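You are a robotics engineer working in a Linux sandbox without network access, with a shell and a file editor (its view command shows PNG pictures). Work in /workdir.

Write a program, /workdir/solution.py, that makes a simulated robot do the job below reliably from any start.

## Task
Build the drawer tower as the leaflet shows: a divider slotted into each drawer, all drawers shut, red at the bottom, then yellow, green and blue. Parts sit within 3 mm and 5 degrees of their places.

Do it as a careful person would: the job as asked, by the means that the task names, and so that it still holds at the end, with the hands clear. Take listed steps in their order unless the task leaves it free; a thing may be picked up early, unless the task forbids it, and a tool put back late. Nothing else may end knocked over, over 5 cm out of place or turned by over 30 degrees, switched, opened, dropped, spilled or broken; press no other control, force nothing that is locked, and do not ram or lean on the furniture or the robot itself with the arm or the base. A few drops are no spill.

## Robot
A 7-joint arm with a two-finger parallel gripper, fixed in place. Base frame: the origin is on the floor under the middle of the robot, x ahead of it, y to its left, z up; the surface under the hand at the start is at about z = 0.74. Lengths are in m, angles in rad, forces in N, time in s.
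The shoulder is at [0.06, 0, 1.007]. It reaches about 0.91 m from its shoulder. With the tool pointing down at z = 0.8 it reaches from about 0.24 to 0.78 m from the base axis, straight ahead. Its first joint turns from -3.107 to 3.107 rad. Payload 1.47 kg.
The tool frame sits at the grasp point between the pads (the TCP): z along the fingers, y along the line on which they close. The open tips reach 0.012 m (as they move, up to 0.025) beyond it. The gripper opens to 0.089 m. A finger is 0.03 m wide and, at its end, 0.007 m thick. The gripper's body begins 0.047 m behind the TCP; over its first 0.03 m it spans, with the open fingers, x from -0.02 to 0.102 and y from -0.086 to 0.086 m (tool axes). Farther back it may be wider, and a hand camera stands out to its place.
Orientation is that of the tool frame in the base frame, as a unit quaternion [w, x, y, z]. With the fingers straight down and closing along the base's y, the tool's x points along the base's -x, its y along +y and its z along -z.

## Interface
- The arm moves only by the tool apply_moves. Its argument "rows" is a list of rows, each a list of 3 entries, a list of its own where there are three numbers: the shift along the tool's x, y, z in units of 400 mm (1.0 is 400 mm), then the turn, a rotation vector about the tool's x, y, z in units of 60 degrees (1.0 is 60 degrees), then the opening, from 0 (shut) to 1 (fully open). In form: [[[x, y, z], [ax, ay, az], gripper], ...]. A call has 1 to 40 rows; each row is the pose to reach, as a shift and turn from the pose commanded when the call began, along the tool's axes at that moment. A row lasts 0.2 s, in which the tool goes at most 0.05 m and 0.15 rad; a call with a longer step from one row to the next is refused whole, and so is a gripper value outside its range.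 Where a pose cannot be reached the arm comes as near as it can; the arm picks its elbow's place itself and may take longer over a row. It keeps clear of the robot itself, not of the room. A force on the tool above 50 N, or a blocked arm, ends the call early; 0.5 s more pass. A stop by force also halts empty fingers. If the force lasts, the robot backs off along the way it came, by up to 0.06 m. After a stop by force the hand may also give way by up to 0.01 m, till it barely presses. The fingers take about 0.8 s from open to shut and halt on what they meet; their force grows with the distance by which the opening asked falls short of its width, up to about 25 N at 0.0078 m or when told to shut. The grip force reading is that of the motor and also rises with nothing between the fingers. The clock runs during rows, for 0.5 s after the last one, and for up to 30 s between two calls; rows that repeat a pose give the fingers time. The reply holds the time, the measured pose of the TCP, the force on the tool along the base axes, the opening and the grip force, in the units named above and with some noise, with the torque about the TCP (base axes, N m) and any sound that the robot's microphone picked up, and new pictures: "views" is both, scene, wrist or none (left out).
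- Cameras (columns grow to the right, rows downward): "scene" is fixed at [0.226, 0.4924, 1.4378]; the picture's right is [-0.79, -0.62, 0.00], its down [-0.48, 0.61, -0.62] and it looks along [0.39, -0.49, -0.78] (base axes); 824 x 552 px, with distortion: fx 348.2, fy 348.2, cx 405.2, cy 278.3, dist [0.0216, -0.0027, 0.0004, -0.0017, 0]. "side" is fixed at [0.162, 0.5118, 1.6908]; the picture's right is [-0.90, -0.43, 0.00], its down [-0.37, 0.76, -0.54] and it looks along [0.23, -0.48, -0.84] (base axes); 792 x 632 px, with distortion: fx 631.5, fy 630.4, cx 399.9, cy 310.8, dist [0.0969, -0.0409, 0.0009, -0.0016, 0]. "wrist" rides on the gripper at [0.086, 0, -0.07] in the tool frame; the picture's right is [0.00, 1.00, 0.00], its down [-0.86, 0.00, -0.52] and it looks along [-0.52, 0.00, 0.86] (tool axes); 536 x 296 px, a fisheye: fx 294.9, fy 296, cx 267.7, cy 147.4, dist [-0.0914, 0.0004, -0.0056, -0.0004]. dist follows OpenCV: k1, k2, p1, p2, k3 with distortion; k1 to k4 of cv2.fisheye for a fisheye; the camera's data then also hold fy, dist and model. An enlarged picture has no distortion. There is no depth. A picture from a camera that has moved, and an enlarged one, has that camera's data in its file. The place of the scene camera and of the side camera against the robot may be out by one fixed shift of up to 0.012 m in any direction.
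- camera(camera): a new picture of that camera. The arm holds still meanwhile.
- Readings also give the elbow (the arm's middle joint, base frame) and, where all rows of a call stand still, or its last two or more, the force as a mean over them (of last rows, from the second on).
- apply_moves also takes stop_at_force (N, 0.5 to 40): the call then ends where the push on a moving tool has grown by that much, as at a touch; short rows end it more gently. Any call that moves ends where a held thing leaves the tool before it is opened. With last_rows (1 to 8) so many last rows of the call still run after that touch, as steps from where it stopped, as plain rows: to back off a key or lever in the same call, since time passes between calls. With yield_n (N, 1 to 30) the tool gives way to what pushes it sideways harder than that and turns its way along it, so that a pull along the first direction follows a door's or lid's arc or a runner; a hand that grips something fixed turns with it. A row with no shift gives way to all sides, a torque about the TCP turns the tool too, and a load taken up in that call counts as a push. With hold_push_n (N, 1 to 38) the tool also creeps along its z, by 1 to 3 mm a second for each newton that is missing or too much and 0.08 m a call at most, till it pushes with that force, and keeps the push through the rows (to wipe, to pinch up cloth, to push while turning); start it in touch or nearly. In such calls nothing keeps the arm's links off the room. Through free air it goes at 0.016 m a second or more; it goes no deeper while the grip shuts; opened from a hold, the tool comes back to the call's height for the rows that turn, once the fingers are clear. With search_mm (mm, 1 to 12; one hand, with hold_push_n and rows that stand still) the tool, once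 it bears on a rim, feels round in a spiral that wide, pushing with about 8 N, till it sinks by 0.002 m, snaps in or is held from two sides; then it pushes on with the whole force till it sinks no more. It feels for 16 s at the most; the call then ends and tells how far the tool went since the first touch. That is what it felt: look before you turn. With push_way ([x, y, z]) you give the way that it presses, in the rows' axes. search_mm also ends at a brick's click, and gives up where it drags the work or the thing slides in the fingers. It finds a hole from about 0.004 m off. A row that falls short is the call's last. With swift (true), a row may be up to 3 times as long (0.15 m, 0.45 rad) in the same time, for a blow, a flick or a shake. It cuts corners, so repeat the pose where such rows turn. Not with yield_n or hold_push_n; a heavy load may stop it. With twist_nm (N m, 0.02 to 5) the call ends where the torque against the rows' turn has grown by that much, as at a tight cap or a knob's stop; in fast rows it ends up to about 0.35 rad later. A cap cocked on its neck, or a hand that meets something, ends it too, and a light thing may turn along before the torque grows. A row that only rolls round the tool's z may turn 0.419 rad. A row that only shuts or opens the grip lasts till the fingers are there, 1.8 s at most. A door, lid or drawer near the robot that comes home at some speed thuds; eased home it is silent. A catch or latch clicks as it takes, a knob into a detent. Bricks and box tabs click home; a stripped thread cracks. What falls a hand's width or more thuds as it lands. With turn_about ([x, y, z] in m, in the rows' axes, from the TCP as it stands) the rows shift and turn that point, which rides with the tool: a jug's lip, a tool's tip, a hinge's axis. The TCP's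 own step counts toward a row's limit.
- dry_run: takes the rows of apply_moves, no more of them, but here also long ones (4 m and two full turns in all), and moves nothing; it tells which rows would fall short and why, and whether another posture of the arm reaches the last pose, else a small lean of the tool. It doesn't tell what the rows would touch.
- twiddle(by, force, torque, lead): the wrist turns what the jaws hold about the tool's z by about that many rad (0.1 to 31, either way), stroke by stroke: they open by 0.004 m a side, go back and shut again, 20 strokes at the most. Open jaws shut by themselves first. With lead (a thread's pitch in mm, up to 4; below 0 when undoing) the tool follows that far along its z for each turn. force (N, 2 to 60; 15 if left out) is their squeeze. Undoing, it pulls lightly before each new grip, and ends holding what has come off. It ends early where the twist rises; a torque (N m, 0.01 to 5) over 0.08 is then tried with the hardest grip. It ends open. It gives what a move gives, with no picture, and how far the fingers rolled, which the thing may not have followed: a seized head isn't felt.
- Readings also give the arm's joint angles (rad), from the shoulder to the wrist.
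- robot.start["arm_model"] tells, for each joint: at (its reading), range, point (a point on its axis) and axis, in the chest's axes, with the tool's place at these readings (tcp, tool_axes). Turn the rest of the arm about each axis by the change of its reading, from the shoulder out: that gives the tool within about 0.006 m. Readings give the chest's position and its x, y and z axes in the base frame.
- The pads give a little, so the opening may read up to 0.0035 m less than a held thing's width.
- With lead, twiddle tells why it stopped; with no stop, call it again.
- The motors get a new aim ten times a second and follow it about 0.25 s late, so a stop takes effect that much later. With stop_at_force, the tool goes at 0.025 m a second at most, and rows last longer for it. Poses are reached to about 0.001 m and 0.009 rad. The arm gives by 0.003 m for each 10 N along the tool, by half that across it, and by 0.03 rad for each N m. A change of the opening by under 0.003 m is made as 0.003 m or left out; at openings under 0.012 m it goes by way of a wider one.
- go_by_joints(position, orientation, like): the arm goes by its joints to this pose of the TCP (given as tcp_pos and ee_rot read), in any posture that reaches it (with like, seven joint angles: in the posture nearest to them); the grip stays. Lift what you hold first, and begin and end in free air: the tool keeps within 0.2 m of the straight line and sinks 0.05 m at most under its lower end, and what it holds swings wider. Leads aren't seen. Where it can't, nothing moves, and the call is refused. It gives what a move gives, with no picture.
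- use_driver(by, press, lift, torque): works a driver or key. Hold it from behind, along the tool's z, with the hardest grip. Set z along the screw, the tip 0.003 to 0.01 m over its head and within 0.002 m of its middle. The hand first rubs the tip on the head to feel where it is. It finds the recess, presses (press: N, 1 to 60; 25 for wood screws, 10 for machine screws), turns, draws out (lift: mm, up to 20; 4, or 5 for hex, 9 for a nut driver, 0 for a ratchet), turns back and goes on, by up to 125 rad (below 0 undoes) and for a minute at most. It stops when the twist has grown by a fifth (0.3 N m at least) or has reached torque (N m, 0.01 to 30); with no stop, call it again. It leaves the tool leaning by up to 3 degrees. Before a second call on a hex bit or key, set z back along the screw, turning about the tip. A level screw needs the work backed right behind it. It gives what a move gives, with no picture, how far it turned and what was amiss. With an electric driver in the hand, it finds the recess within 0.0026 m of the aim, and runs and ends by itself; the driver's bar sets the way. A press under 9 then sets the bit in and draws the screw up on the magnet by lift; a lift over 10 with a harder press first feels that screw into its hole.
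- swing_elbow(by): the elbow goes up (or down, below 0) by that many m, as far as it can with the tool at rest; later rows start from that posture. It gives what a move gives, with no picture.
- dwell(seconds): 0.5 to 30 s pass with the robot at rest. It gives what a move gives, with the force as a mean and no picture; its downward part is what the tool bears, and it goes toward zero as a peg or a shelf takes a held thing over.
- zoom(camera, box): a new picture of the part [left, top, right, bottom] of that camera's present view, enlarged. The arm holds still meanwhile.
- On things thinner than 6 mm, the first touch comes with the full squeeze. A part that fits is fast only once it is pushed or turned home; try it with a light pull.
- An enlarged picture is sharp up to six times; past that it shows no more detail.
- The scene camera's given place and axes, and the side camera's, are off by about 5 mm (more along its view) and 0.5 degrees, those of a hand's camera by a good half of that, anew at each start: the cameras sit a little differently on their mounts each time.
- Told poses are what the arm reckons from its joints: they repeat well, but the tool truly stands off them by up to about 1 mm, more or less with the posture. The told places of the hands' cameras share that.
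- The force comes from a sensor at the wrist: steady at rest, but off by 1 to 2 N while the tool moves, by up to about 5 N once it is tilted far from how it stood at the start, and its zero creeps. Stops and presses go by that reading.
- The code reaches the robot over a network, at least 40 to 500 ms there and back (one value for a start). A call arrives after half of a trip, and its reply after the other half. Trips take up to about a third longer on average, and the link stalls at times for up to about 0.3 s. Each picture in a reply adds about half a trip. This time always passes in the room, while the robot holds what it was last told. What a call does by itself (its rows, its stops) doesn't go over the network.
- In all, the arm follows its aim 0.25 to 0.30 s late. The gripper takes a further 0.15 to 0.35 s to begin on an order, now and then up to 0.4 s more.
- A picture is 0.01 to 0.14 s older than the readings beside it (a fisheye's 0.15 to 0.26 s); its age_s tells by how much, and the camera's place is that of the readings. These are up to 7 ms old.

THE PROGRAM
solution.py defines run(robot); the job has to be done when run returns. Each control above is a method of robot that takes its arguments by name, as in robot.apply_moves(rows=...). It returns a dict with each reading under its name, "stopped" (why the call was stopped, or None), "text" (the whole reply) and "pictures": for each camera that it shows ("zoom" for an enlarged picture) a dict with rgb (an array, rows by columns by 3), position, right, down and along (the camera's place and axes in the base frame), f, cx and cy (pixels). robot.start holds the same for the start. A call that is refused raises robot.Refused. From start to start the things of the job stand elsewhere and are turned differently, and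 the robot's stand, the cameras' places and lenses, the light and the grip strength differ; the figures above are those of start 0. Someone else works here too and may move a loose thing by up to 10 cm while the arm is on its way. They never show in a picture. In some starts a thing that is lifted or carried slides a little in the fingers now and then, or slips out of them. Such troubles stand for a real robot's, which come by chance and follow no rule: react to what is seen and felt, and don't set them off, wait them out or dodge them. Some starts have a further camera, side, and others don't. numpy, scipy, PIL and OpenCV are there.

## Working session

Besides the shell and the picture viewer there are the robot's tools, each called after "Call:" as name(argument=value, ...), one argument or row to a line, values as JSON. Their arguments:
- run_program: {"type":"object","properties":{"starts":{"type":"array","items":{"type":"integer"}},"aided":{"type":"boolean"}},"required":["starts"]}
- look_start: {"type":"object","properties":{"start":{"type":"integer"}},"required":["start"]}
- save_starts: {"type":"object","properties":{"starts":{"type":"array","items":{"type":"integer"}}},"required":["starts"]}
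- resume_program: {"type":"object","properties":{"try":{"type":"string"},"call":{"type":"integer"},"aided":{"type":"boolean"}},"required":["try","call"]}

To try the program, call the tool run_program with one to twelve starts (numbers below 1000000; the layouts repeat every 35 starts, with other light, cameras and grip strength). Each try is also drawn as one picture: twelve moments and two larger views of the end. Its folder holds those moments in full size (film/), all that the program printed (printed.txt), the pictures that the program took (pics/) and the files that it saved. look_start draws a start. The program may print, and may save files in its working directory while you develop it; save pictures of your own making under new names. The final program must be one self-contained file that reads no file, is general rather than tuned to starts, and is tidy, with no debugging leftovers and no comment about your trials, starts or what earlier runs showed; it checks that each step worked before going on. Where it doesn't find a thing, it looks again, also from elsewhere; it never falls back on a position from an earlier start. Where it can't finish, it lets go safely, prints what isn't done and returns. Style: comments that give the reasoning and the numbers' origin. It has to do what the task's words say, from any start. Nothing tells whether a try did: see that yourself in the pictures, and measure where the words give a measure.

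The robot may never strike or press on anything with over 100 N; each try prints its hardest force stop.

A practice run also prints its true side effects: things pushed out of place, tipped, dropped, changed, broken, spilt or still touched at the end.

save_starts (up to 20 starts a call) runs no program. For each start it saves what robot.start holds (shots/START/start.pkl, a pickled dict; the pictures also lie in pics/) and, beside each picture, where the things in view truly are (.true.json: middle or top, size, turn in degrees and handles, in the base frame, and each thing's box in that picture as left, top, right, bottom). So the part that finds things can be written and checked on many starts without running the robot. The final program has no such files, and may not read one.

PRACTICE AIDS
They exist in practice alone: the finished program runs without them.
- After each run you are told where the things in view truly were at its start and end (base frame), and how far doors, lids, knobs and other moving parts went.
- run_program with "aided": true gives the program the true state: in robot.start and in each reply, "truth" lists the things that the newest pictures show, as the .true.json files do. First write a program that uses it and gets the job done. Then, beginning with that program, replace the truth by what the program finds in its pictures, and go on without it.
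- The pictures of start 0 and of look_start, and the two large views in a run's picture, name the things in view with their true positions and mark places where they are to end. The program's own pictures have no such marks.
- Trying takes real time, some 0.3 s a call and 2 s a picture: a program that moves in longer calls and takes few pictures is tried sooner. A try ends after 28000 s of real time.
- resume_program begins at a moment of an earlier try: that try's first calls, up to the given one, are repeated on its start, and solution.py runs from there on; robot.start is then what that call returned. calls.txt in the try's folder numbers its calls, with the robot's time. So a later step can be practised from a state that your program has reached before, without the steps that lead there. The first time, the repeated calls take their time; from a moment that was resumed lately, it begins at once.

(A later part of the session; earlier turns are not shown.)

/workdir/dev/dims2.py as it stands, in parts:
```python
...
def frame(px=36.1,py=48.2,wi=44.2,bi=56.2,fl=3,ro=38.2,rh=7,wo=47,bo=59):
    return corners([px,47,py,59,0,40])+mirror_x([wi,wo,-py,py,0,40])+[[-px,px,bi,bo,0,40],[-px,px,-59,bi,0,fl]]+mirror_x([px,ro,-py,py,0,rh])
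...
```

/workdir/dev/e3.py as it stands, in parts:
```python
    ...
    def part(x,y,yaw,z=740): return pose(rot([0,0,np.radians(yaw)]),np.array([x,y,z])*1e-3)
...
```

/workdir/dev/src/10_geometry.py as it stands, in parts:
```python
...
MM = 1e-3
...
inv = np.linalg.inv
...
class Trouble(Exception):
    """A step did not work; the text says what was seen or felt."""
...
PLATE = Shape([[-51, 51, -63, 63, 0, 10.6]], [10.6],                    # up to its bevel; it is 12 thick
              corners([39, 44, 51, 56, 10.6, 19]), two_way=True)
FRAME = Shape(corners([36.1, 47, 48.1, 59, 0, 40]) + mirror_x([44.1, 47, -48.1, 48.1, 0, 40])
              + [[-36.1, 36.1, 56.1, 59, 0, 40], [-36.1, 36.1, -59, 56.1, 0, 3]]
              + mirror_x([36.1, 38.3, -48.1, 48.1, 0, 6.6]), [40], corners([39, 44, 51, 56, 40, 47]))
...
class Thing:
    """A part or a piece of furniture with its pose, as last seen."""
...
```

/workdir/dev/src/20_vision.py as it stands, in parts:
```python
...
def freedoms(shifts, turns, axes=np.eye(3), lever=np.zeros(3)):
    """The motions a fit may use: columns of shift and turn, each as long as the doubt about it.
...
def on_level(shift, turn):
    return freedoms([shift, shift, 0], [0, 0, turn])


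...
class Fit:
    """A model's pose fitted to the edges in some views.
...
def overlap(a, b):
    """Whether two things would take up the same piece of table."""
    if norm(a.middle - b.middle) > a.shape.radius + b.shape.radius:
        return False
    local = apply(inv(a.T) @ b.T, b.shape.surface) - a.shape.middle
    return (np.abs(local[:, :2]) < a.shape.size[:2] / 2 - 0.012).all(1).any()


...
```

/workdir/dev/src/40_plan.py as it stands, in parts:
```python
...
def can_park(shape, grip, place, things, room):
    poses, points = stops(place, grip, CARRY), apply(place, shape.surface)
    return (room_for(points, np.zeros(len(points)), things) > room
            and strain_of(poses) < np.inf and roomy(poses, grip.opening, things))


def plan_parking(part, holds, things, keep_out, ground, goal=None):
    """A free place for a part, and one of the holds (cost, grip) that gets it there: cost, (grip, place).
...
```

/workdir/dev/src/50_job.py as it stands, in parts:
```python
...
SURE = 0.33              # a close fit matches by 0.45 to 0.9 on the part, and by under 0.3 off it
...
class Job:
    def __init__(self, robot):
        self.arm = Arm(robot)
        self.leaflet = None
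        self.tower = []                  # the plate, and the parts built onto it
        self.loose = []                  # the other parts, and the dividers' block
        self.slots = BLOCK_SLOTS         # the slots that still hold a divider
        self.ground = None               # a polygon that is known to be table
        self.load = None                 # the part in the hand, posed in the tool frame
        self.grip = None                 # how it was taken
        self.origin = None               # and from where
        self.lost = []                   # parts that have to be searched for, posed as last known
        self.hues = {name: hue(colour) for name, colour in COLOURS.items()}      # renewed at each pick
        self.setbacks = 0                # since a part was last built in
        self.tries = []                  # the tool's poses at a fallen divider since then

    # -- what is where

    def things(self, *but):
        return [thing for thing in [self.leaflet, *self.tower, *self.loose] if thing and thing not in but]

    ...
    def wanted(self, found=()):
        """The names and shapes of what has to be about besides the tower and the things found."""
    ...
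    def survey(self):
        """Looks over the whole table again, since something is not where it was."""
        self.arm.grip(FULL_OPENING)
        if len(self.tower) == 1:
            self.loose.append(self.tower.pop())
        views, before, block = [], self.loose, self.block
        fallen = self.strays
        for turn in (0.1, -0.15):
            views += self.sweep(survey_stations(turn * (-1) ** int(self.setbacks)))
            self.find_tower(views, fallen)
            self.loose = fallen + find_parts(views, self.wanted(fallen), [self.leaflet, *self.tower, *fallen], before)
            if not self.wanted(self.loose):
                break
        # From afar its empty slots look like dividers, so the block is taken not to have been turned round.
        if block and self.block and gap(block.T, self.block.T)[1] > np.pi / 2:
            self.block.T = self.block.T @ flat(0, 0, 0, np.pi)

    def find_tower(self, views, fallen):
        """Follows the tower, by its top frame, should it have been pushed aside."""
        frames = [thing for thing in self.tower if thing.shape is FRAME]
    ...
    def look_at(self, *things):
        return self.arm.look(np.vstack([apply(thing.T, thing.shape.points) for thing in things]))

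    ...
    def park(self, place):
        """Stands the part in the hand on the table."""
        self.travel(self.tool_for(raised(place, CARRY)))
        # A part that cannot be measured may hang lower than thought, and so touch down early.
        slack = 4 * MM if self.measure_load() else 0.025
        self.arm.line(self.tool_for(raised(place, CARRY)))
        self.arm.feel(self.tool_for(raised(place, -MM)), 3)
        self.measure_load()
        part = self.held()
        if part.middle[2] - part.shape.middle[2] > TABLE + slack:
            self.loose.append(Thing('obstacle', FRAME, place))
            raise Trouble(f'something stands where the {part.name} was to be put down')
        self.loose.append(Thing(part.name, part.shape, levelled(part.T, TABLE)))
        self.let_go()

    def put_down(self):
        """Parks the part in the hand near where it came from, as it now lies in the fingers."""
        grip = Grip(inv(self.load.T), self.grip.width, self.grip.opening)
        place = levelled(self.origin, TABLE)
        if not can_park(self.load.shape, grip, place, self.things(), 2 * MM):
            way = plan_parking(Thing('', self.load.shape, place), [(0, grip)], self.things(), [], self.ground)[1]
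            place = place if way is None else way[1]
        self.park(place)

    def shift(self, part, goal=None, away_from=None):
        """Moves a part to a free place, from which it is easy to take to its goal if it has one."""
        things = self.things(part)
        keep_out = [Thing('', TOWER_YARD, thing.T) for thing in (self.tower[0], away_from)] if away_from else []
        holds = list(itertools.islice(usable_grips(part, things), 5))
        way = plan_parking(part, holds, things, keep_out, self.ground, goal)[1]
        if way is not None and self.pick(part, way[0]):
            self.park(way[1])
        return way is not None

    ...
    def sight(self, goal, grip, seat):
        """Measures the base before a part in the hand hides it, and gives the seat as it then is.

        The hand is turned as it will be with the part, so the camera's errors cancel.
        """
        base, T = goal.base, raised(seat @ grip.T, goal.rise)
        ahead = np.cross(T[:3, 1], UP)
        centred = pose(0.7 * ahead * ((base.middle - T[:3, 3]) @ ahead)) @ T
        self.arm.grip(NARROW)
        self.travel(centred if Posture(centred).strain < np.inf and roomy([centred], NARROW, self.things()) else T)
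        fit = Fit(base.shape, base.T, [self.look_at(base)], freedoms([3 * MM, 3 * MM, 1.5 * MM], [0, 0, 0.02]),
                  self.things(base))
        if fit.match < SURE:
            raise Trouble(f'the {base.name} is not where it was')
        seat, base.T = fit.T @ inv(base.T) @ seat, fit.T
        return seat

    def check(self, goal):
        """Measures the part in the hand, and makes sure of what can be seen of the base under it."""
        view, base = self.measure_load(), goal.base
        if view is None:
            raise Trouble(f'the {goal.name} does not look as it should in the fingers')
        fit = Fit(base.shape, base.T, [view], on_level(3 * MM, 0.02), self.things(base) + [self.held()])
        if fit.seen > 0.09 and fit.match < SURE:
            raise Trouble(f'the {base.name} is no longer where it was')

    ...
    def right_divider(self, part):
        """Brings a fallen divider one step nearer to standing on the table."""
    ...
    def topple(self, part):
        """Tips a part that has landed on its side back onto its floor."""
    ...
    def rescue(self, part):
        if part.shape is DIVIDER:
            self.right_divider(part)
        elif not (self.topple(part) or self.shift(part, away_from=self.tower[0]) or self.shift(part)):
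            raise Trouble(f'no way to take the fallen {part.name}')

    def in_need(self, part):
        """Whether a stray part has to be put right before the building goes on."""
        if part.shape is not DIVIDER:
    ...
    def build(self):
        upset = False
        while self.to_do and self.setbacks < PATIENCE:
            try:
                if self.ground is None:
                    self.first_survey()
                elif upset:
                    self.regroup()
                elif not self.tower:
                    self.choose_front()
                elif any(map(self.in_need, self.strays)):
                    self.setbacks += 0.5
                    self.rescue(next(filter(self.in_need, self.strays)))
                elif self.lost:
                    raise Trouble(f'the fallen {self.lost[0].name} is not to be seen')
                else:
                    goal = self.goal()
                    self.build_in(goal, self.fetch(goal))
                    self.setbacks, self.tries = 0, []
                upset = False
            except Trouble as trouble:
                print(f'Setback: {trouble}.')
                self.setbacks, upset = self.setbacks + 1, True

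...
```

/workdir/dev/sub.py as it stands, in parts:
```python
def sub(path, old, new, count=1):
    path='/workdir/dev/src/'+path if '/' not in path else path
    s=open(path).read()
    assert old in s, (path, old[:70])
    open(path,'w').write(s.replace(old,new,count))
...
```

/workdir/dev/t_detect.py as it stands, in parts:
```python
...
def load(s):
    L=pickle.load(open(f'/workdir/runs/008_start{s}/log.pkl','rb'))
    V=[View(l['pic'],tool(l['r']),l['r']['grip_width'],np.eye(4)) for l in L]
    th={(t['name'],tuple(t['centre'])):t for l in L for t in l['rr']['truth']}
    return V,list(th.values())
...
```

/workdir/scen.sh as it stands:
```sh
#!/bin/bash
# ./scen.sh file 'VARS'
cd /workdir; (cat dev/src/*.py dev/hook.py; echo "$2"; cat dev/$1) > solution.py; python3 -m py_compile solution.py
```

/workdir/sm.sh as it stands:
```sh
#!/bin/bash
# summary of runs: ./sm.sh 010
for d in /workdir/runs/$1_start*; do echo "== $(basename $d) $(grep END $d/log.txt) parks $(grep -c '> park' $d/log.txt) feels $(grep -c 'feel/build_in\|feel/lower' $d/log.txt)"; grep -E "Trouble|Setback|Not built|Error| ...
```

```bash
cd /workdir/dev; cat src/40_plan.py src/45_rescue.py
```

```text
# ---------------------------------------------------------------- grips and plans

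STAND_OFF = 0.03         # a carried part stays this far over what is under it, till it is measured
CARRY = 0.047 + STAND_OFF                # the pegs of a loose frame are the highest things on the table
HOVER = 0.07             # height of the fingertips over a part's underside for the look before a pick
NARROW = 0.013           # an opening at which the fingers hide little
FINGER = 15              # half the width of a finger, in mm


class Grip:
    """A way to hold a part: T is the tool's pose in the part's frame, and width what the pads span."""

    def __init__(self, T, width, opening, cost=0.0, final=False):
        self.T, self.width, self.opening, self.cost, self.final = T, width, opening, cost, final

    @property
    def hover(self):
        return raised(self.T, HOVER - apply(self.T, hand_points(int(round(self.opening / MM)))[0])[:, 2].min())


def pinch(spot, yaw, lean, wall, cost, final=True):
    """A grip on a wall. spot is where the tips are over its middle (mm), with the camera towards yaw.

    wall holds its top, how deep the tips go, how low a corner of theirs may come, its thickness,
    and the opening that leaves room for errors of sight (all mm).
    """
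    top, depth, floor, thickness, opening = wall
    z = max(top - depth, floor + FINGER * abs(np.sin(lean)))
    ahead = (top - z) * np.tan(lean) / 2            # centres the patch that the pads press on
    tips = np.array([spot[0] + ahead * np.cos(yaw), spot[1] + ahead * np.sin(yaw), z]) * MM
    return Grip(downward(tips, yaw, lean) @ pose((0, 0, -tip_reach(thickness * MM))), thickness * MM, opening * MM,
                cost + lean ** 2 * (1.5 if lean < 0 else 1), final)


def knob_grip(lean, facing):
    """The knob is 17 mm long, so the fingers stay just 2 mm off the drawer's front (y = -61.7)."""
    inward = lean * facing
    z = max(7.5, 3 + FINGER * abs(np.sin(lean)))
    edge = max(FINGER * np.cos(lean), FINGER / np.cos(lean) - (35 - z) * np.tan(inward))
    y = -63.7 - edge - (24.5 - z) * np.tan(inward) / 2
    # With the camera over the drawer, both its ends and all four posts of the frame are in view.
    return pinch((0, y), facing * np.pi / 2, lean, (24.5, 17, 3, 23.8, 38), 0 if facing > 0 else 0.6)


def pinches(xs, ys, yaw, wall, cost, final=True, most_lean=0.9):
    """Grips at each of these spots on walls that run towards yaw, either way round and at any lean."""
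    leans = [lean for lean in 0.15 * np.arange(-6, 7) if abs(lean) < most_lean + 0.01]
    return [pinch((x, y), yaw + turn, lean, wall, cost, final)
            for x, y, turn, lean in itertools.product(xs, ys, (0, np.pi), leans)]


@lru_cache(None)
def grips(shape):
    """All the grips of a part. Those that are not final serve only to move it about on the table.

    The ones off the middle are for parts at the edge of the arm's reach.
    """
    along = np.pi / 2
    if shape is FRAME:
        wall, sides = (40, 22, 7, 2.8, 18), (-45.6, 45.6)
        return (pinches(sides, [0], along, wall, 0) + pinches([0], [57.6], 0, wall, 0.1)
                + pinches(sides, (-24, 24), along, wall, 0.3, False))
    if shape is DRAWER:
        wall = (33, 20, 6, 2.9, 18)
        return ([knob_grip(0.15 * k * facing, facing) for facing in (1, -1) for k in range(-2, 5)]
                + pinches((-33.85, 33.85), (-31, 28), along, wall, 0, False) + pinches([0], [53.1], 0, wall, 0.2, False))
    if shape is COVER:
        fin, rim = (28, 15, 12.5, 3.9, 18), (19, 7, 12, 2.7, 16)
        return (pinches([0], [0], along, fin, 0) + pinches([0], (-33, 33), along, fin, 0.3, False)
                + pinches((-23, 23), (-57.65, 57.65), 0, rim, 0.5, False))
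    return pinches([0], [0], 0, (28, 14, 11, 2.4, 13), 0, most_lean=0.6)


def stops(part_T, grip, rise):
    """The tool's poses with the part at part_T: down, half way up, and up."""
    return [part_T @ raised(grip.T, share * rise) for share in (0, 0.5, 1)]


def strain_of(poses):
    return max(Posture(T).strain for T in (poses[0], poses[-1]))


def roomy(poses, opening, things):
    return all(clearance(T, opening, things) > -0.1 * MM for T in poses)


def cheapest(options, check):
    """The first of the (cost, option) pairs, by cost, that passes a costly check."""
    for cost, option in sorted((pair for pair in options if pair[0] < np.inf), key=lambda pair: pair[0]):
        if check(*option):
            return cost, option
    return np.inf, None


class Goal:
    """Where a part belongs: on which base, and at which poses it is lowered into that."""

    def __init__(self, name, base):
        self.name, self.base, self.out = name, base, 0
        # The offset of its place from the base's origin; how far above that the base begins
        # (pegs, posts or walls); and by how much it may miss in x and y and still go in.
        if name == 'divider':
            self.shape, offset, mouth, play = DIVIDER, (0, 0.6, 3), 30, (0.8, 1.2)
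        elif name.endswith('drawer'):
            # Lowered 10 mm out, a drawer has to pass between the two front posts only.
            self.shape, offset, mouth, play, self.out = DRAWER, (0, 0, 3), 37, (0.7, 0), 10 * MM
        else:
            self.shape = FRAME if name == 'frame' else COVER
            offset, mouth, play = (0, 0, 12 if base.shape is PLATE else 40), 7, (1.3, 1.3)
        self.offset, self.mouth, self.play = pose(np.array(offset) * MM), mouth * MM, np.array(play) * MM
        self.rise = self.mouth + STAND_OFF

    @property
    def home(self):
        return self.base.T @ self.offset

    @property
    def seats(self):
        T = self.home @ pose((0, -self.out, 0))
        return [T, T @ flat(0, 0, 0, np.pi)] if self.shape.two_way else [T]

    def met_by(self, T):
        """Whether a part at T is in its place; sight may be a millimetre out on the 3 mm asked for."""
        return alike(self.shape, self.home, T, 2.4 * MM, 0.05)

    def options(self):
        """The cost of each way to hold the part at the tower, with its grip and seat."""
        return [(grip.cost + strain_of(stops(seat, grip, self.rise)), (grip, seat))
                for grip in grips(self.shape) if grip.final for seat in self.seats]

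    def best(self, things):
        return cheapest(self.options(), lambda grip, seat: roomy(stops(seat, grip, self.rise), grip.opening, things))


def plan_direct(T, goal, things):
    """The best way to take a part from T to its goal in one go: cost, (grip, seat)."""
    options = [(cost + strain_of(stops(T, grip, CARRY)) + 0.02 * abs(polar(T @ grip.T)[3] - polar(seat @ grip.T)[3]),
                (grip, seat)) for cost, (grip, seat) in goal.options()]
    return cheapest(options, lambda grip, seat: roomy(
        stops(T, grip, CARRY) + stops(seat, grip, goal.rise), grip.opening, things))


def usable_grips(part, things):
    """The grips by which a part can be lifted from where it is, as (cost, grip), the best first."""
    options = sorted(((grip.cost + strain_of(stops(part.T, grip, CARRY)), grip) for grip in grips(part.shape)),
                     key=lambda pair: pair[0])
    return ((cost, grip) for cost, grip in options
            if cost < np.inf and roomy(stops(part.T, grip, CARRY), grip.opening, things))


def ground_under(things):
    """A polygon that is surely table: it spans the inner halves of the parts that stand there."""
    points = np.vstack([apply(thing.T, (thing.shape.hull + thing.shape.middle) / 2) for thing in things])
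    return cv2.convexHull(np.float32(points[:, :2]))[:, 0]


def parking_places(shape, ground, things, room=0.015):
    """Poses for a part, upright on the ground (a polygon known to be table), that look free of things."""
    low, high = ground.min(0), ground.max(0)
    for x, y in itertools.product(np.arange(low[0], high[0], 0.025), np.arange(low[1], high[1], 0.025)):
        middle = np.array([[x, y, TABLE + 5 * MM]])
        if (cv2.pointPolygonTest(ground, (float(x), float(y)), False) >= 0
                and 0.3 < norm(middle[0, :2] - SHOULDER[:2]) < 0.72
                and room_for(middle, np.full(1, shape.size[:2].min() / 2 + room), things) > 0):
            for yaw in np.arange(0, 2 * np.pi, np.pi / 6):
                yield flat(x, y, TABLE, yaw) @ pose(-shape.middle * [1, 1, 0])


def can_park(shape, grip, place, things, room):
    poses, points = stops(place, grip, CARRY), apply(place, shape.surface)
    return (room_for(points, np.zeros(len(points)), things) > room
            and strain_of(poses) < np.inf and roomy(poses, grip.opening, things))


def plan_parking(part, holds, things, keep_out, ground, goal=None):
    """A free place for a part, and one of the holds (cost, grip) that gets it there: cost, (grip, place).

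    With a goal, the part has to be easy to take on from there.
    """
    if goal is not None:
        least, way = goal.best(things)
        if way is None:
            return np.inf, None
    options = []
    for place in parking_places(part.shape, ground, things + keep_out):
        distance, angle = gap(part.T, place)
        cost = distance + 0.05 * angle + (0 if goal is None else Posture(place @ way[0].T).strain)
        options += [(cost + own + Posture(place @ grip.T).strain, (grip, place))
                    for own, grip in holds if cost < np.inf]

    def works(grip, place):
        points = apply(place, part.shape.surface)
        return (room_for(points, np.zeros(len(points)), keep_out) > 0.015
                and can_park(part.shape, grip, place, things, 0.015)
                and (goal is None or plan_direct(place, goal, things)[0] < least + 0.4))

    return cheapest(options, works)


# ---------------------------------------------------------------- plans for fallen parts

# A divider on its face, in a frame that lies on the table under its middle, x towards its lower edge.
LYING = pose((14 * MM, 0, 1.2 * MM), np.array([[0, 0, -1], [-1, 0, 0], [0, 1, 0]]))

# To stand it up, the fingers take its ends with their lowest corners, 7 mm from its upper edge, and
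# swing over by a quarter turn. They lean by 1 rad at first, so that the camera stays off the table
# at the end; their other corners are then 5 mm over it.
END_GRIP = Grip(inv(LYING) @ downward((-7 * MM, 0, 0), 0, 1.0) @ pose((FINGER * MM, 0, -tip_reach(63.2 * MM))),
                63.2 * MM, 70 * MM)


def end_grip_cost(lying, things):
    """The strain of taking a divider that lies at that pose by its ends; inf if there is no way."""
    poses = [raised(lying @ LYING @ END_GRIP.T, height) for height in (4 * MM, 0.03, CARRY)]
    strain = strain_of(poses)
    return strain if strain < np.inf and roomy(poses, END_GRIP.opening, things) else np.inf


def lying_poses(T):
    """The two poses on the table, one for each long edge, that a divider at T is nearest to."""
    yaw, middle = yaw_of(T) + np.pi / 2, apply(T, DIVIDER.middle)
    return [flat(*middle[:2], TABLE, yaw + turn) for turn in (0, np.pi)]


def things_near(point, things):
    return [thing for thing in things if norm(thing.middle - point) < thing.shape.radius + 0.3]


def snatches(T, things, play, squeeze=0.0):
    """Ways to seize a divider that lies anyhow at T, as (cost, grip), with the fingers about upright.

    The pads close along one of its axes that is nearly level, and go as deep as there is room.
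    They lean a little, since square tips may ride up over so thin an edge, while their corners bite.
    play is their gap on either side of it, and squeeze what may be taken off their usual margin.
    """
    middle = apply(T, DIVIDER.middle)
    things = things_near(middle, things)
    for axis in [axis for axis in range(3) if abs(T[2, axis]) < 0.42]:
        sides = apply(T, DIVIDER.points[np.abs(DIVIDER.points - DIVIDER.middle)[:, axis] > 0.499 * DIVIDER.size[axis]])
        for turn, aside, lean, roll in itertools.product((-1, 1), range(-24, 25, 8), (0.15, -0.15, 0.35), (0, 0.15, -0.15)):
            yaw = np.arctan2(T[1, axis], T[0, axis]) + turn * np.pi / 2
            tips = downward(middle, yaw, lean) @ pose((aside * MM, 0, 0), (roll, 0, 0))
            local = apply(inv(tips), sides)
            local = local[np.abs(local[:, 0]) < FINGER * MM]
            if len(local) < 20 or Posture(tips).strain == np.inf:
                continue
            width = np.ptp(local[:, 1])
            opening, centre = max(width + 2 * play, NARROW), local[:, 1].min() + width / 2
            for depth in np.arange(8, -12, -1.0) * MM + local[:, 2].mean():
                # The tips may come right down to what it lies on; the last 3 mm are felt.
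                covered = local[local[:, 2] < depth + 2.5 * MM]
                share = min(np.count_nonzero(covered[:, 1] > centre), np.count_nonzero(covered[:, 1] < centre))
                if share < 8:
                    break
                tool = tips @ pose((0, centre, depth - tip_reach(opening)))
                if (all(clearance(raised(tool, height), opening, things) > -squeeze for height in (0, 0.02, CARRY))
                        and clearance(raised(tool, 2 * MM), width, things) > -1.5 * MM):
                    off_centre = abs(covered[:, 0].mean() + aside * MM)
                    cost = (Posture(tool).strain + abs(lean) / 2 + 2 * abs(roll) + 20 * off_centre + abs(T[2, axis])
                            + 6 / share + 3 * width)
                    yield cost, Grip(inv(T) @ raised(tool, squeeze - 3 * MM), width, opening)
                    break


def room_to_seize(middle, yaw, things):
    """The room round upright fingers that span a divider on its face, by its width or by its length."""
    rooms = []
    for turn, span in ((0, 32), (np.pi / 2, 67)):
        points, margins = hand_points(span)
        tool = downward(middle + (tip_reach(span * MM) + 6 * MM) * UP, yaw + turn)
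        rooms.append(room_for(apply(tool, points), margins, things))
    return min(max(rooms), 3 * MM)


def slides(T, things):
    """The level shifts that would give the fingers more room at a divider, the best first."""
    # Its middle plane, less a millimetre at each end, so that it may graze the walls of a drawer.
    sheet = apply(T, Solid([[-30.6, 30.6, 0, 0, 0.5, 27.5]]).skin(2.5 * MM))
    middle, yaw = apply(T, DIVIDER.middle), yaw_of(T)
    things = things_near(middle, things)
    middle[2] = apply(T, DIVIDER.hull)[:, 2].min() + 1.2 * MM

    def free(shift):
        return room_for(sheet + shift, np.zeros(len(sheet)), things)

    options, least = [], min(0, free(np.zeros(3))) - 1e-6
    enough = room_to_seize(middle, yaw, things) + 1.5 * MM if tilt_of(T) > 1.4 and abs(T[2, 0]) < 0.1 else -np.inf
    for angle in yaw + np.arange(0, 2 * np.pi, np.pi / 8):
        way = np.array([np.cos(angle), np.sin(angle), 0])
        for length in itertools.takewhile(lambda d: free((d + MM) * way) > least, np.arange(2, 50, 1.5) * MM):
            room = room_to_seize(middle + length * way, yaw, things)
            if room > enough:
                options.append((0.05 * length - room, length * way))
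    return [shift for _, shift in sorted(options, key=lambda pair: pair[0])]


def plan_drag(T, things):
    """Where shut fingertips can press on a divider, and by how much they are to slide it; or None."""
    points, middle = apply(T, DIVIDER.skin(2 * MM)), apply(T, DIVIDER.middle)
    options = []
    for turn, along, across in itertools.product(range(4), (0, 12, -12, 24, -24, 36, -36), (0, 7, -7, 14, -14)):
        tips = downward(middle, yaw_of(T)) @ pose((along * MM, across * MM, 0), (0, 0, turn * np.pi / 2))
        under = (np.abs(apply(inv(tips), points)[:, :2]) < [13 * MM, 5.5 * MM]).all(1)
        if under.sum() > 8:
            tool = raised(tips, points[under, 2].max() - middle[2] + tip_reach(0))
            options.append((Posture(tool).strain + np.hypot(along, across) / 30, tool))
    tools = [tool for cost, tool in sorted(options, key=lambda pair: pair[0])
             if cost < np.inf and roomy([tool, raised(tool, 0.02), raised(tool, CARRY)], 0, things)]
    for shift, tool in itertools.product(slides(T, things)[:12], tools):
        end = pose(shift) @ tool
        if strain_of([end]) < np.inf and roomy(straight(tool, end, 0.008), 0, things):
            return tool, shift
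    return None


def plan_laying(T, grip, things, ground):
    """Where to let go of a divider, seized at T, so that it can be stood up: the tool's pose."""
    own, options = lying_poses(T)[0], []
    for place in parking_places(DIVIDER, ground, things, 0.035):
        tool = place @ inv(own) @ T @ grip.T
        options.append((gap(own, place)[0] + Posture(tool).strain + 2 * Posture(place @ LYING @ END_GRIP.T).strain,
                        (place, tool)))
    # It will not land just there, so the neighbouring poses should do as well.
    for spread in (1, 0.5, 0):
        near = [flat(*spread * np.array([12 * x, 8 * y, 0, 120 * x * y]) * MM) for x in (1, -1) for y in (1, -1)]
        way = cheapest(options, lambda place, tool: all(end_grip_cost(place @ T, things) < 0.6 for T in near)
                       and roomy([raised(tool, 4 * MM)], grip.opening, things))[1]
        if way:
            return way[1]
    return None


def plan_topple(part, things):
    """Where shut fingers begin and end a push that tips a part from its side onto its floor; or None."""
    way = -unit(part.T[:3, 2] * [1, 1, 0])
    level = pose(part.middle, np.c_[way, np.cross(UP, way), UP])
    points = apply(inv(level) @ part.T, part.shape.surface)
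    # It is pushed 15 mm under its top, and falls by itself before that is 15 mm beyond its floor.
    height = points[np.abs(points[:, 1]) < FINGER * MM, 2].max() - 0.015
    options = []
    for yaw, lean in itertools.product(np.arange(0, 2 * np.pi, np.pi / 4), (0, 0.3, 0.6)):
        ends = [downward(apply(level, np.array([x, 0, height])), yaw_of(level) + yaw, lean) @ pose((0, 0, -tip_reach(0)))
                for x in (points[:, 0].min() - 0.03, points[:, 0].max() + 0.015)]
        options.append((strain_of(ends) + lean, ends))
    return cheapest(options, lambda start, end: roomy([start, raised(start, 0.04)], 0, things + [part])
                    and roomy(straight(start, end, 0.01), 0, things))[1]
```

```bash
cd /workdir/dev; cat sub.py; cat hook.py; cat scen.sh; cat scen_inj.py; cat ev.sh; cat sm.sh
```

```text
def sub(path, old, new, count=1):
    path='/workdir/dev/src/'+path if '/' not in path else path
    s=open(path).read()
    assert old in s, (path, old[:70])
    open(path,'w').write(s.replace(old,new,count))
def between(path, a, b, new):
    path='/workdir/dev/src/'+path if '/' not in path else path
    s=open(path).read(); i=s.index(a); j=s.index(b,i+1) if b else len(s)
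    open(path,'w').write(s[:i]+new+s[j:])
G,V,F,A,P,R,J='10_geometry.py','20_vision.py','25_fallen.py','30_arm.py','40_plan.py','45_rescue.py','50_job.py'


# ======== DEV HOOK ========
import pickle as _pk, time as _tm, traceback as _tb, sys as _sys
np.set_printoptions(suppress=True, linewidth=200, precision=1)
_L = dict(f=None, views=[], n=0, calls=0, job=None)
def _log(*a):
    print(*a, file=_L['f'], flush=True)
def _d(A, B):
    D = inv(A) @ B
    return np.r_[D[:3, 3], turn_of(D)] * 1e3
_print = print
def print(*a, **k):
    if 'file' in k: return _print(*a, **k)
    _log('PRINT', *a)
    if _L.get('echo'): _print(*a)
_follow = Arm.follow
def _f(self, poses, **o):
    T = poses[-1]; ok = _follow(self, poses, **o); r = self.reading
    _log(f"  t={r['clock']:.0f} {_sys._getframe(1).f_code.co_name}/{_sys._getframe(2).f_code.co_name} n={len(poses)} z={r['tcp_pos'][2]:.4f} err", np.r_[self.tool[:3,3]-T[:3,3], turn_of(self.tool@inv(T))]*1e3, 'F', r['ft_force'], 'w', r['grip_width'], 'j3 %.2f j6 %.2f j7 %.2f'%tuple(r['joint angles'][i] for i in (2,5,6)), (r['stopped'] or '')[:90], r.get('sound') or '')
    return ok
Arm.follow = _f
_call = Arm.call
def _c(self, control, **k):
    T = self.tool; r = _call(self, control, **k)
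    if control == 'swing_elbow': _log(f"  t={r['clock']:.0f} swing j3 {self.reading['joint angles'][2]:.2f} -> {r['joint angles'][2]:.2f}", (np.array(r['tcp_pos'])-T[:3,3])*1e3, r['stopped'] or '')
    return r
Arm.call = _c
_look = Arm.look
def _lk(self, points=None):
    v = _look(self, points); v.id = _L['n']; _L['n'] += 1; v.fits = []; j = _L['job']
    v.rec = dict(id=v.id, jpg=cv2.imencode('.png', v.rgb)[1], f=v.f, centre=v.centre, told=v.told, tool=v.tool, width=self.width, M=self.mount_error, fits=v.fits,
                 things=[(t.name, t.shape.boxes, t.T.copy()) for t in j.things()], load=j.load and (j.load.name, j.load.T.copy()), by=_sys._getframe(2).f_code.co_name)
    _L['views'].append(v.rec); return v
Arm.look = _lk
_fit = Fit.__init__
def _ft(self, shape, T, views, basis, *a, **k):
    _fit(self, shape, T, views, basis, *a, **k); fr = _sys._getframe(1); st = []
    while fr: st.append(fr.f_code.co_name); fr = fr.f_back
    if not {'find_parts', 'calibrate', 'find_leaflet', 'find_fallen'} & set(st):
        nm = {id(FRAME): 'frame', id(DRAWER): 'drawer', id(DIVIDER): 'divider', id(COVER): 'cover', id(PLATE): 'plate'}.get(id(shape), 'block')
        _log(f"    fit v{[v.id for v in views]} {[s for s in st if s[0]!='<' and s not in ('either_way','fit_from','fit_at')][0]} {nm} m={self.match:.2f} seen={self.seen:.2f} f={views[-1].f:.0f} d", _d(T, self.T))
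        for v in views: v.fits.append((nm, shape.boxes, T, self.T, self.match))
Fit.__init__ = _ft
def _wrap(name):
    fn = getattr(Job, name)
    def w(self, *a, **k):
        _log('>', name, *[getattr(x, 'name', '') for x in a], *[('grip', x.T[:3,3]*1e3, round(float(x.cost),2)) for x in a if isinstance(x, Grip)], f'cpu {_tm.process_time():.0f}')
        r = fn(self, *a, **k)
        if 'survey' in name: _log('  M', _d(np.eye(4), self.arm.mount_error), [(t.name, np.round(t.middle[:2]*1e3,1).tolist(), round(float(np.degrees(yaw_of(t.T))),1)) for t in self.things()])
        return r
    setattr(Job, name, w)
for _n in ('first_survey', 'survey', 'sight', 'pick', 'park', 'build_in', 'regroup', 'search', 'put_down', 'stand_up', 'lay_out', 'reach_down', 'set_down', 'drag', 'topple', 'make_room', 'shift'):
    if hasattr(Job, _n): _wrap(_n)
_init = Job.__init__
def _i(self, robot): _L['job'] = self; _init(self, robot)
Job.__init__ = _i
_run = run
def run(robot):
    _L.update(f=open('log.txt', 'w'), views=[], n=0)
    try: _run(robot)
    except Exception: _log(_tb.format_exc()); _print(_tb.format_exc()[-600:])
    finally:
        _pk.dump(_L['views'], open('views.pkl', 'wb')); j = _L['job']; _log('END', len(j.tower), 'clock', j.arm.reading['clock'], f'cpu {_tm.process_time():.0f}')
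_ff = find_fallen
def find_fallen(views, shape, own, spot, guesses, things):
    part = _sys._getframe(1).f_locals['part']; w, T = _ff(views, shape, own, spot, guesses, things)
    views[0].rec['search'] = dict(ids=[v.id for v in views], name=part.name, spot=spot, guesses=guesses, own=own)
    if _L.get('truth'):
        c = [np.array(t['centre']) for t in _L['truth'] if all(k in t['name'] for k in part.name.split())]
        if c: _log('PRINT off %.0f' % (min(norm(x - apply(T, part.shape.middle)) for x in c) * 1e3))
    return w, T
_call0 = Arm.call
def _c0(self, control, **k):
    r = _call0(self, control, **k)
    if control == 'zoom' and r.get('truth'): _L['truth'] = r['truth']
    return r
Arm.call = _c0

# ======== SCENARIO: the real job, with drops injected while a part is carried ========
# SEED; SHAPES (which parts); TIMES (range after the lift); EACH (drops per part); TIERS
STEPS = STEPS[:3 * TIERS] + (['cover'] if TIERS == 4 else [])
_I = dict(at=None, count={}, dice=None)
_call2 = Arm.call
def _ci(self, control, **k):
    j = _L['job']
    if control == 'apply_moves' and j and j.load and _I['at'] is not None and self.opening == 0:
        rows = k['rows']; n = max(0, int((_I['at'] - self.reading['clock'] - 0.6) / 0.2))
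        if n < len(rows):
            _I['at'] = None; o = (j.grip.width + 0.011) / FULL_OPENING
            rows = [r[:2] + [0 if i < n else o] for i, r in enumerate((rows + rows[-1:] * 4)[:n + 4])]
            r = _call2(self, control, **dict(k, rows=rows))
            r = _call2(self, control, rows=[[[0, 0, 0], [0, 0, 0], o]] * 2)
            r = dict(_call2(self, control, rows=[[[0, 0, 0], [0, 0, 0], 0]] * 2)); r['stopped'] = 'stopped: the held thing left the tool (injected)'
            _log('DROP', j.load.name, 'in', _sys._getframe(4).f_code.co_name, 'at', np.array(r['tcp_pos']) * 1e3)
            return r
    return _call2(self, control, **k)
Arm.call = _ci
_grip = Arm.grip
def _gi(self, opening):
    _grip(self, opening); j = _L['job']; fr = _sys._getframe(1)
    if opening == 0 and fr.f_code.co_name == 'pick':
        if _I['dice'] is None: _I['dice'] = np.random.default_rng(int(abs(j.tower[0].T[0, 3]) * 1e3) + SEED)
        part, key = fr.f_locals['part'], len(j.tower)
        if any(s in part.name for s in SHAPES) and _I['count'].get(key, 0) < EACH:
            _I['count'][key] = _I['count'].get(key, 0) + 1; _I['at'] = self.reading['clock'] + _I['dice'].uniform(*TIMES)
    elif opening > 0: _I['at'] = None
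Arm.grip = _gi
#!/bin/bash
# events of runs: dev/ev.sh 017 [width]
for d in /workdir/runs/$1*; do echo "== $(basename $d) $(grep END $d/log.txt)"; grep -E "^DROP|^PRINT|^> (reach_down|drag|topple|shift|make_room|put_down)|Error|left the tool" $d/log.txt | grep -v "(injected)" | sed -E 's/^PRINT //; s/^> ([a-z_]+).*/[\1]/; s/ m [0-9.]+ n [0-9.]+ s [0-9.]+ c [0-9.]+ k [0-9.]+//; s/found w/f/; s/^  t=([0-9]+) .*left the tool.*/NATURAL t=\1/' | cut -c1-${2:-110} | tr '\n' ';' | sed 's/DROP/\nDROP/g; s/NATURAL/\nNATURAL/g'; echo; donecat: scen.sh: No such file or directory
cat: sm.sh: No such file or directory
```

```bash
cd /workdir/dev; cat > /tmp/e1.py <<'EOF'
from sub import *
# survey: keep parts hidden by fallen ones
sub(J, """            if not self.wanted(self.loose):
                break
        # From afar""", """            if not self.wanted(self.loose):
                break
        # What is missed because a fallen part covers it is taken to be still there.
        for thing in before:
            if ((thing.name, thing.shape) in self.wanted(self.loose) and any(overlap(thing, part) for part in fallen)
                    and not any(overlap(thing, part) for part in self.loose if part not in fallen)):
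                self.loose.append(thing)
        # From afar""")
sub(J, """        self.tries = []                  # the tool's poses at a fallen divider since then
""", """        self.tries = []                  # the tool's poses at a fallen divider since then
        self.taken = []                  # places that looked free since then, but did not feel so
""")
sub(J, "self.loose.append(Thing('obstacle', FRAME, place))", "self.taken.append(Thing('', part.shape, place))")
sub(J, """        if not can_park(self.load.shape, grip, place, self.things(), 2 * MM):
            way = plan_parking(Thing('', self.load.shape, place), [(0, grip)], self.things(), [], self.ground)[1]
""", """        things = self.things() + self.taken
        if not can_park(self.load.shape, grip, place, things, 2 * MM):
            way = plan_parking(Thing('', self.load.shape, place), [(0, grip)], things, [], self.ground)[1]
""")
sub(J, "way = plan_parking(part, holds, things, keep_out, self.ground, goal)[1]", "way = plan_parking(part, holds, things, keep_out + self.taken, self.ground, goal)[1]")
sub(J, "self.setbacks, self.tries = 0, []", "self.setbacks, self.tries, self.taken = 0, [], []")
sub(J, """            self.right_divider(part)
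        elif not (self.topple(part) or self.shift(part, away_from=self.tower[0]) or self.shift(part)):
            raise Trouble(f'no way to take the fallen {part.name}')
""", """            self.right_divider(part)
        elif self.topple(part) or self.shift(part, away_from=self.tower[0]) or self.shift(part):
            self.survey()                # what it lay on may have moved
        else:
            raise Trouble(f'no way to take the fallen {part.name}')
""")
# sight
sub(J, """        fit = Fit(base.shape, base.T, [self.look_at(base)], freedoms([3 * MM, 3 * MM, 1.5 * MM], [0, 0, 0.02]),
                  self.things(base))
        if fit.match < SURE:
""", """        views, others = [self.look_at(base)], self.things(base)
        # Half of its edges still match when it has slid along the others, so a wider search has its say.
        starts = base.T, Fit(base.shape, base.T, views, on_level(15 * MM, 0.06), others).T
        near, far = (Fit(base.shape, T, views, freedoms([3 * MM, 3 * MM, 1.5 * MM], [0, 0, 0.02]), others) for T in starts)
        fit = far if far.match > near.match + 0.1 else near
        if fit.match < SURE:
""")
sub(J, """        seat, base.T = fit.T @ inv(base.T) @ seat, fit.T
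        return seat
""", """        if fit is far and len(self.tower) > 1:
            raise Trouble('the tower has been pushed aside')
        seat, base.T = fit.T @ inv(base.T) @ seat, fit.T
        return seat
""")
sub(J, """        if fit.seen > 0.09 and fit.match < SURE:
            raise Trouble(f'the {base.name} is no longer where it was')""", """        # The dark plate shows little of its edges in the shade of a frame.
        if fit.seen > 0.09 and fit.match < SURE * (0.6 if base.shape is PLATE else 1):
            raise Trouble(f'the {base.name} is no longer where it was')""")
sub(R, "(0, 0.3, 0.6)):\n        ends", "(0, 0.3, 0.6, 0.9)):\n        ends")
EOF
python3 /tmp/e1.py; cat ../scen.sh ../sm.sh ../build.sh
```

```text
#!/bin/bash
# ./scen.sh file 'VARS'
cd /workdir; (cat dev/src/*.py dev/hook.py; echo "$2"; cat dev/$1) > solution.py; python3 -m py_compile solution.py
#!/bin/bash
# summary of runs: ./sm.sh 010
for d in /workdir/runs/$1_start*; do echo "== $(basename $d) $(grep END $d/log.txt) parks $(grep -c '> park' $d/log.txt) feels $(grep -c 'feel/build_in\|feel/lower' $d/log.txt)"; grep -E "Trouble|Setback|Not built|Error|Refused|not done|left the|thud" $d/log.txt | cut -c1-${2:-200}; done
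#!/bin/bash
cd /workdir; if [ "$1" = final ]; then cat dev/src/*.py > solution.py; else cat dev/src/*.py dev/hook.py > solution.py; fi; python3 -m py_compile solution.py && wc -l solution.pyTraceback (most recent call last):
  File "/tmp/e1.py", line 1, in <module>
    from sub import *
ModuleNotFoundError: No module named 'sub'
```

```bash
cd /workdir/dev; python3 - <<'EOF'
s=open('/tmp/e1.py').read()
s=s.replace('''"""        if fit is far and len(self.tower) > 1:
            raise Trouble('the tower has been pushed aside')
        seat, base.T = fit.T @ inv(base.T) @ seat, fit.T
        return seat
""")''','''"""        push = fit.T @ inv(base.T)
        for thing in self.tower if fit is far else [base]:
            thing.T = push @ thing.T
        return push @ seat
""")''')
exec(s)
EOF
cd ..; ./scen.sh scen_inj.py "SEED=0; SHAPES=['divider']; TIMES=(0.8,11); EACH=1; TIERS=4"; grep -n "def sight" -A24 dev/src/50_job.py
```

```text
394:    def sight(self, goal, grip, seat):
395-        """Measures the base before a part in the hand hides it, and gives the seat as it then is.
396-
397-        The hand is turned as it will be with the part, so the camera's errors cancel.
398-        """
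399-        base, T = goal.base, raised(seat @ grip.T, goal.rise)
400-        ahead = np.cross(T[:3, 1], UP)
401-        centred = pose(0.7 * ahead * ((base.middle - T[:3, 3]) @ ahead)) @ T
402-        self.arm.grip(NARROW)
403-        self.travel(centred if Posture(centred).strain < np.inf and roomy([centred], NARROW, self.things()) else T)
404-        views, others = [self.look_at(base)], self.things(base)
405-        # Half of its edges still match when it has slid along the others, so a wider search has its say.
406-        starts = base.T, Fit(base.shape, base.T, views, on_level(15 * MM, 0.06), others).T
407-        near, far = (Fit(base.shape, T, views, freedoms([3 * MM, 3 * MM, 1.5 * MM], [0, 0, 0.02]), others) for T in starts)
408-        fit = far if far.match > near.match + 0.1 else near
409-        if fit.match < SURE:
410-            raise Trouble(f'the {base.name} is not where it was')
411-        push = fit.T @ inv(base.T)
412-        for thing in self.tower if fit is far else [base]:
413-            thing.T = push @ thing.T
414-        return push @ seat
415-
416-    def check(self, goal):
417-        """Measures the part in the hand, and makes sure of what can be seen of the base under it."""
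418-        view, base = self.measure_load(), goal.base
```

Call:
run_program(
  starts=[7,9,5,12],
  aided=true,
)

```text
start 7: the program ran to its end; ended at 1604 s after 608 calls; force stops 0; side effects: none; picture: runs/026_start7/film.png
truly, at the start (base frame, m): weighted foot plate middle [0.535, -0.008, 0.749], turned 80.0 degrees; tier frame middle [0.339, 0.128, 0.763], turned -152.0 degrees; red stacking drawer middle [0.591, -0.309, 0.757], turned -89.0 degrees; black divider middle [0.314, -0.42, 0.758], turned -95.0 degrees; tier frame middle [0.583, 0.143, 0.763], turned -75.0 degrees; yellow stacking drawer middle [0.368, -0.049, 0.757], turned -3.0 degrees; black divider middle [0.35, -0.423, 0.758], turned -95.0 degrees; tier frame middle [0.365, 0.346, 0.763], turned -98.0 degrees; green stacking drawer middle [0.532, -0.162, 0.757], turned -85.0 degrees; black divider middle [0.386, -0.426, 0.758], turned -95.0 degrees; tier frame middle [0.653, 0.307, 0.763], turned -40.0 degrees; blue stacking drawer middle [0.352, -0.278, 0.757], turned -109.0 degrees; black divider middle [0.422, -0.429, 0.758], turned -95.0 degrees; tower top cover middle [0.61, -0.47, 0.754], turned -127.0 degrees; divider block middle [0.368, -0.424, 0.746], turned -95.0 degrees
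truly, at the end (base frame, m): weighted foot plate middle [0.536, -0.009, 0.749], turned 81.0 degrees; tier frame middle [0.536, -0.01, 0.775], turned -99.0 degrees; red stacking drawer middle [0.522, -0.008, 0.772], turned -99.0 degrees; black divider middle [0.316, -0.42, 0.758], turned -95.0 degrees; tier frame middle [0.536, -0.01, 0.815], turned -99.0 degrees; yellow stacking drawer middle [0.57, -0.259, 0.757], turned 141.0 degrees; black divider middle [0.352, -0.423, 0.758], turned -94.0 degrees; tier frame middle [0.365, 0.346, 0.763], turned -98.0 degrees; green stacking drawer middle [0.532, -0.161, 0.757], turned -84.0 degrees; black divider middle [0.558, -0.29, 0.744], turned 55.0 degrees; tier frame middle [0.653, 0.307, 0.763], turned -40.0 degrees; blue stacking drawer middle [0.352, -0.278, 0.757], turned -109.0 degrees; black divider middle [0.535, -0.011, 0.772], turned -99.0 degrees; tower top cover middle [0.61, -0.47, 0.754], turned -127.0 degrees

start 9: the program ran to its end; ended at 2384 s after 1178 calls; force stops 0; side effects: none; picture: runs/026_start9/film.png
truly, at the start (base frame, m): weighted foot plate middle [0.708, -0.09, 0.749], turned -74.0 degrees; tier frame middle [0.488, -0.062, 0.763], turned 92.0 degrees; red stacking drawer middle [0.721, -0.357, 0.757], turned -86.0 degrees; black divider middle [0.47, -0.456, 0.758], turned -106.0 degrees; tier frame middle [0.634, 0.095, 0.763], turned 177.0 degrees; yellow stacking drawer middle [0.504, -0.215, 0.757], turned -85.0 degrees; black divider middle [0.505, -0.465, 0.758], turned -106.0 degrees; tier frame middle [0.542, 0.266, 0.763], turned -25.0 degrees; green stacking drawer middle [0.671, -0.22, 0.757], turned -94.0 degrees; black divider middle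 [0.539, -0.475, 0.758], turned -106.0 degrees; tier frame middle [0.717, 0.247, 0.763], turned -166.0 degrees; blue stacking drawer middle [0.539, -0.337, 0.757], turned -97.0 degrees; black divider middle [0.574, -0.484, 0.758], turned -106.0 degrees; tower top cover middle [0.735, -0.505, 0.754], turned -102.0 degrees
truly, at the end (base frame, m): weighted foot plate middle [0.708, -0.09, 0.749], turned -74.0 degrees; tier frame middle [0.709, -0.09, 0.775], turned -74.0 degrees; red stacking drawer middle [0.696, -0.093, 0.772], turned -74.0 degrees; black divider middle [0.709, -0.089, 0.812], turned -74.0 degrees; tier frame middle [0.709, -0.09, 0.815], turned -74.0 degrees; yellow stacking drawer middle [0.696, -0.093, 0.812], turned -74.0 degrees; black divider middle [0.709, -0.089, 0.772], turned 106.0 degrees; tier frame middle [0.709, -0.09, 0.855], turned -74.0 degrees; green stacking drawer middle [0.697, -0.094, 0.852], turned -74.0 degrees; black divider middle [0.709, -0.09, 0.852], turned -74.0 degrees; tier frame middle [0.709, -0.09, 0.895], turned -74.0 degrees; blue stacking drawer middle [0.696, -0.093, 0.892], turned -74.0 degrees; black divider middle [0.709, -0.089, 0.892], turned 106.0 degrees; tower top cover middle [0.709, -0.09, 0.926], turned -74.0 degrees
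truly, parts that move: door lever turns from 0 (shut) to 40 (open) degrees: -0 at the start, -0 to -0 on the way, -0 at the end

start 5: the program ran to its end; ended at 2360 s after 948 calls; force stops 0; side effects: none; picture: runs/026_start5/film.png
truly, at the start (base frame, m): weighted foot plate middle [0.65, 0.018, 0.749], turned 111.0 degrees; tier frame middle [0.494, 0.025, 0.763], turned -164.0 degrees; red stacking drawer middle [0.818, -0.26, 0.757], turned -135.0 degrees; black divider middle [0.441, -0.357, 0.758], turned -103.0 degrees; tier frame middle [0.666, 0.178, 0.763], turned -146.0 degrees; yellow stacking drawer middle [0.464, -0.112, 0.757], turned -87.0 degrees; black divider middle [0.477, -0.365, 0.758], turned -103.0 degrees; tier frame middle [0.491, 0.303, 0.763], turned 45.0 degrees; green stacking drawer middle [0.645, -0.139, 0.757], turned -89.0 degrees; black divider middle [0.512, -0.373, 0.758], turned -103.0 degrees; tier frame middle [0.642, 0.351, 0.763], turned -1.0 degrees; blue stacking drawer middle [0.443, -0.234, 0.757], turned -96.0 degrees; black divider middle [0.547, -0.382, 0.758], turned -103.0 degrees; tower top cover middle [0.678, -0.439, 0.754], turned 58.0 degrees; divider block middle [0.494, -0.369, 0.746], turned -103.0 degrees
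truly, at the end (base frame, m): weighted foot plate middle [0.65, 0.018, 0.749], turned 111.0 degrees; tier frame middle [0.65, 0.017, 0.775], turned -69.0 degrees; red stacking drawer middle [0.637, 0.013, 0.772], turned -69.0 degrees; black divider middle [0.44, -0.357, 0.758], turned -103.0 degrees; tier frame middle [0.65, 0.017, 0.815], turned -70.0 degrees; yellow stacking drawer middle [0.638, 0.012, 0.812], turned -70.0 degrees; black divider middle [0.65, 0.018, 0.772], turned -70.0 degrees; tier frame middle [0.649, 0.017, 0.855], turned -70.0 degrees; green stacking drawer middle [0.511, -0.139, 0.757], turned -130.0 degrees; black divider middle [0.65, 0.016, 0.812], turned 110.0 degrees; tier frame middle [0.642, 0.351, 0.763], turned -1.0 degrees; blue stacking drawer middle [0.44, -0.239, 0.757], turned -99.0 degrees; black divider middle [0.545, -0.381, 0.758], turned -103.0 degrees; tower top cover middle [0.678, -0.439, 0.754], turned 58.0 degrees

start 12: the program ran to its end; ended at 1920 s after 910 calls; force stops 0; side effects: none; picture: runs/026_start12/film.png
truly, at the start (base frame, m): weighted foot plate middle [0.532, 0.072, 0.749], turned -105.0 degrees; tier frame middle [0.314, 0.174, 0.763], turned -164.0 degrees; red stacking drawer middle [0.571, -0.212, 0.757], turned -88.0 degrees; black divider middle [0.315, -0.357, 0.758], turned -76.0 degrees; tier frame middle [0.493, 0.246, 0.763], turned 162.0 degrees; yellow stacking drawer middle [0.378, 0.01, 0.757], turned 172.0 degrees; black divider middle [0.35, -0.348, 0.758], turned -76.0 degrees; tier frame middle [0.387, 0.486, 0.763], turned -164.0 degrees; green stacking drawer middle [0.527, -0.07, 0.757], turned 93.0 degrees; black divider middle [0.385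, -0.34, 0.758], turned -76.0 degrees; tier frame middle [0.647, 0.417, 0.763], turned -37.0 degrees; blue stacking drawer middle [0.364, -0.171, 0.757], turned -72.0 degrees; black divider middle [0.42, -0.331, 0.758], turned -76.0 degrees; tower top cover middle [0.603, -0.374, 0.754], turned 110.0 degrees; divider block middle [0.367, -0.344, 0.746], turned -76.0 degrees; drawer tower leaflet middle [0.749, 0.074, 0.873], turned -83.0 degrees
truly, at the end (base frame, m): weighted foot plate middle [0.532, 0.072, 0.749], turned -105.0 degrees; tier frame middle [0.532, 0.072, 0.775], turned -105.0 degrees; red stacking drawer middle [0.519, 0.075, 0.772], turned -105.0 degrees; black divider middle [0.315, -0.357, 0.758], turned -76.0 degrees; tier frame middle [0.532, 0.072, 0.815], turned -106.0 degrees; yellow stacking drawer middle [0.519, 0.075, 0.812], turned -106.0 degrees; black divider middle [0.532, 0.073, 0.852], turned -106.0 degrees; tier frame middle [0.532, 0.072, 0.855], turned -106.0 degrees; green stacking drawer middle [0.519, 0.076, 0.852], turned -106.0 degrees; black divider middle [0.532, 0.072, 0.812], turned -106.0 degrees; tier frame middle [0.647, 0.421, 0.763], turned -38.0 degrees; blue stacking drawer middle [0.363, -0.171, 0.757], turned -71.0 degrees; black divider middle [0.532, 0.072, 0.772], turned -105.0 degrees; tower top cover middle [0.603, -0.374, 0.754], turned 110.0 degrees; drawer tower leaflet middle [0.749, 0.074, 0.873], turned -83.0 degrees
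```

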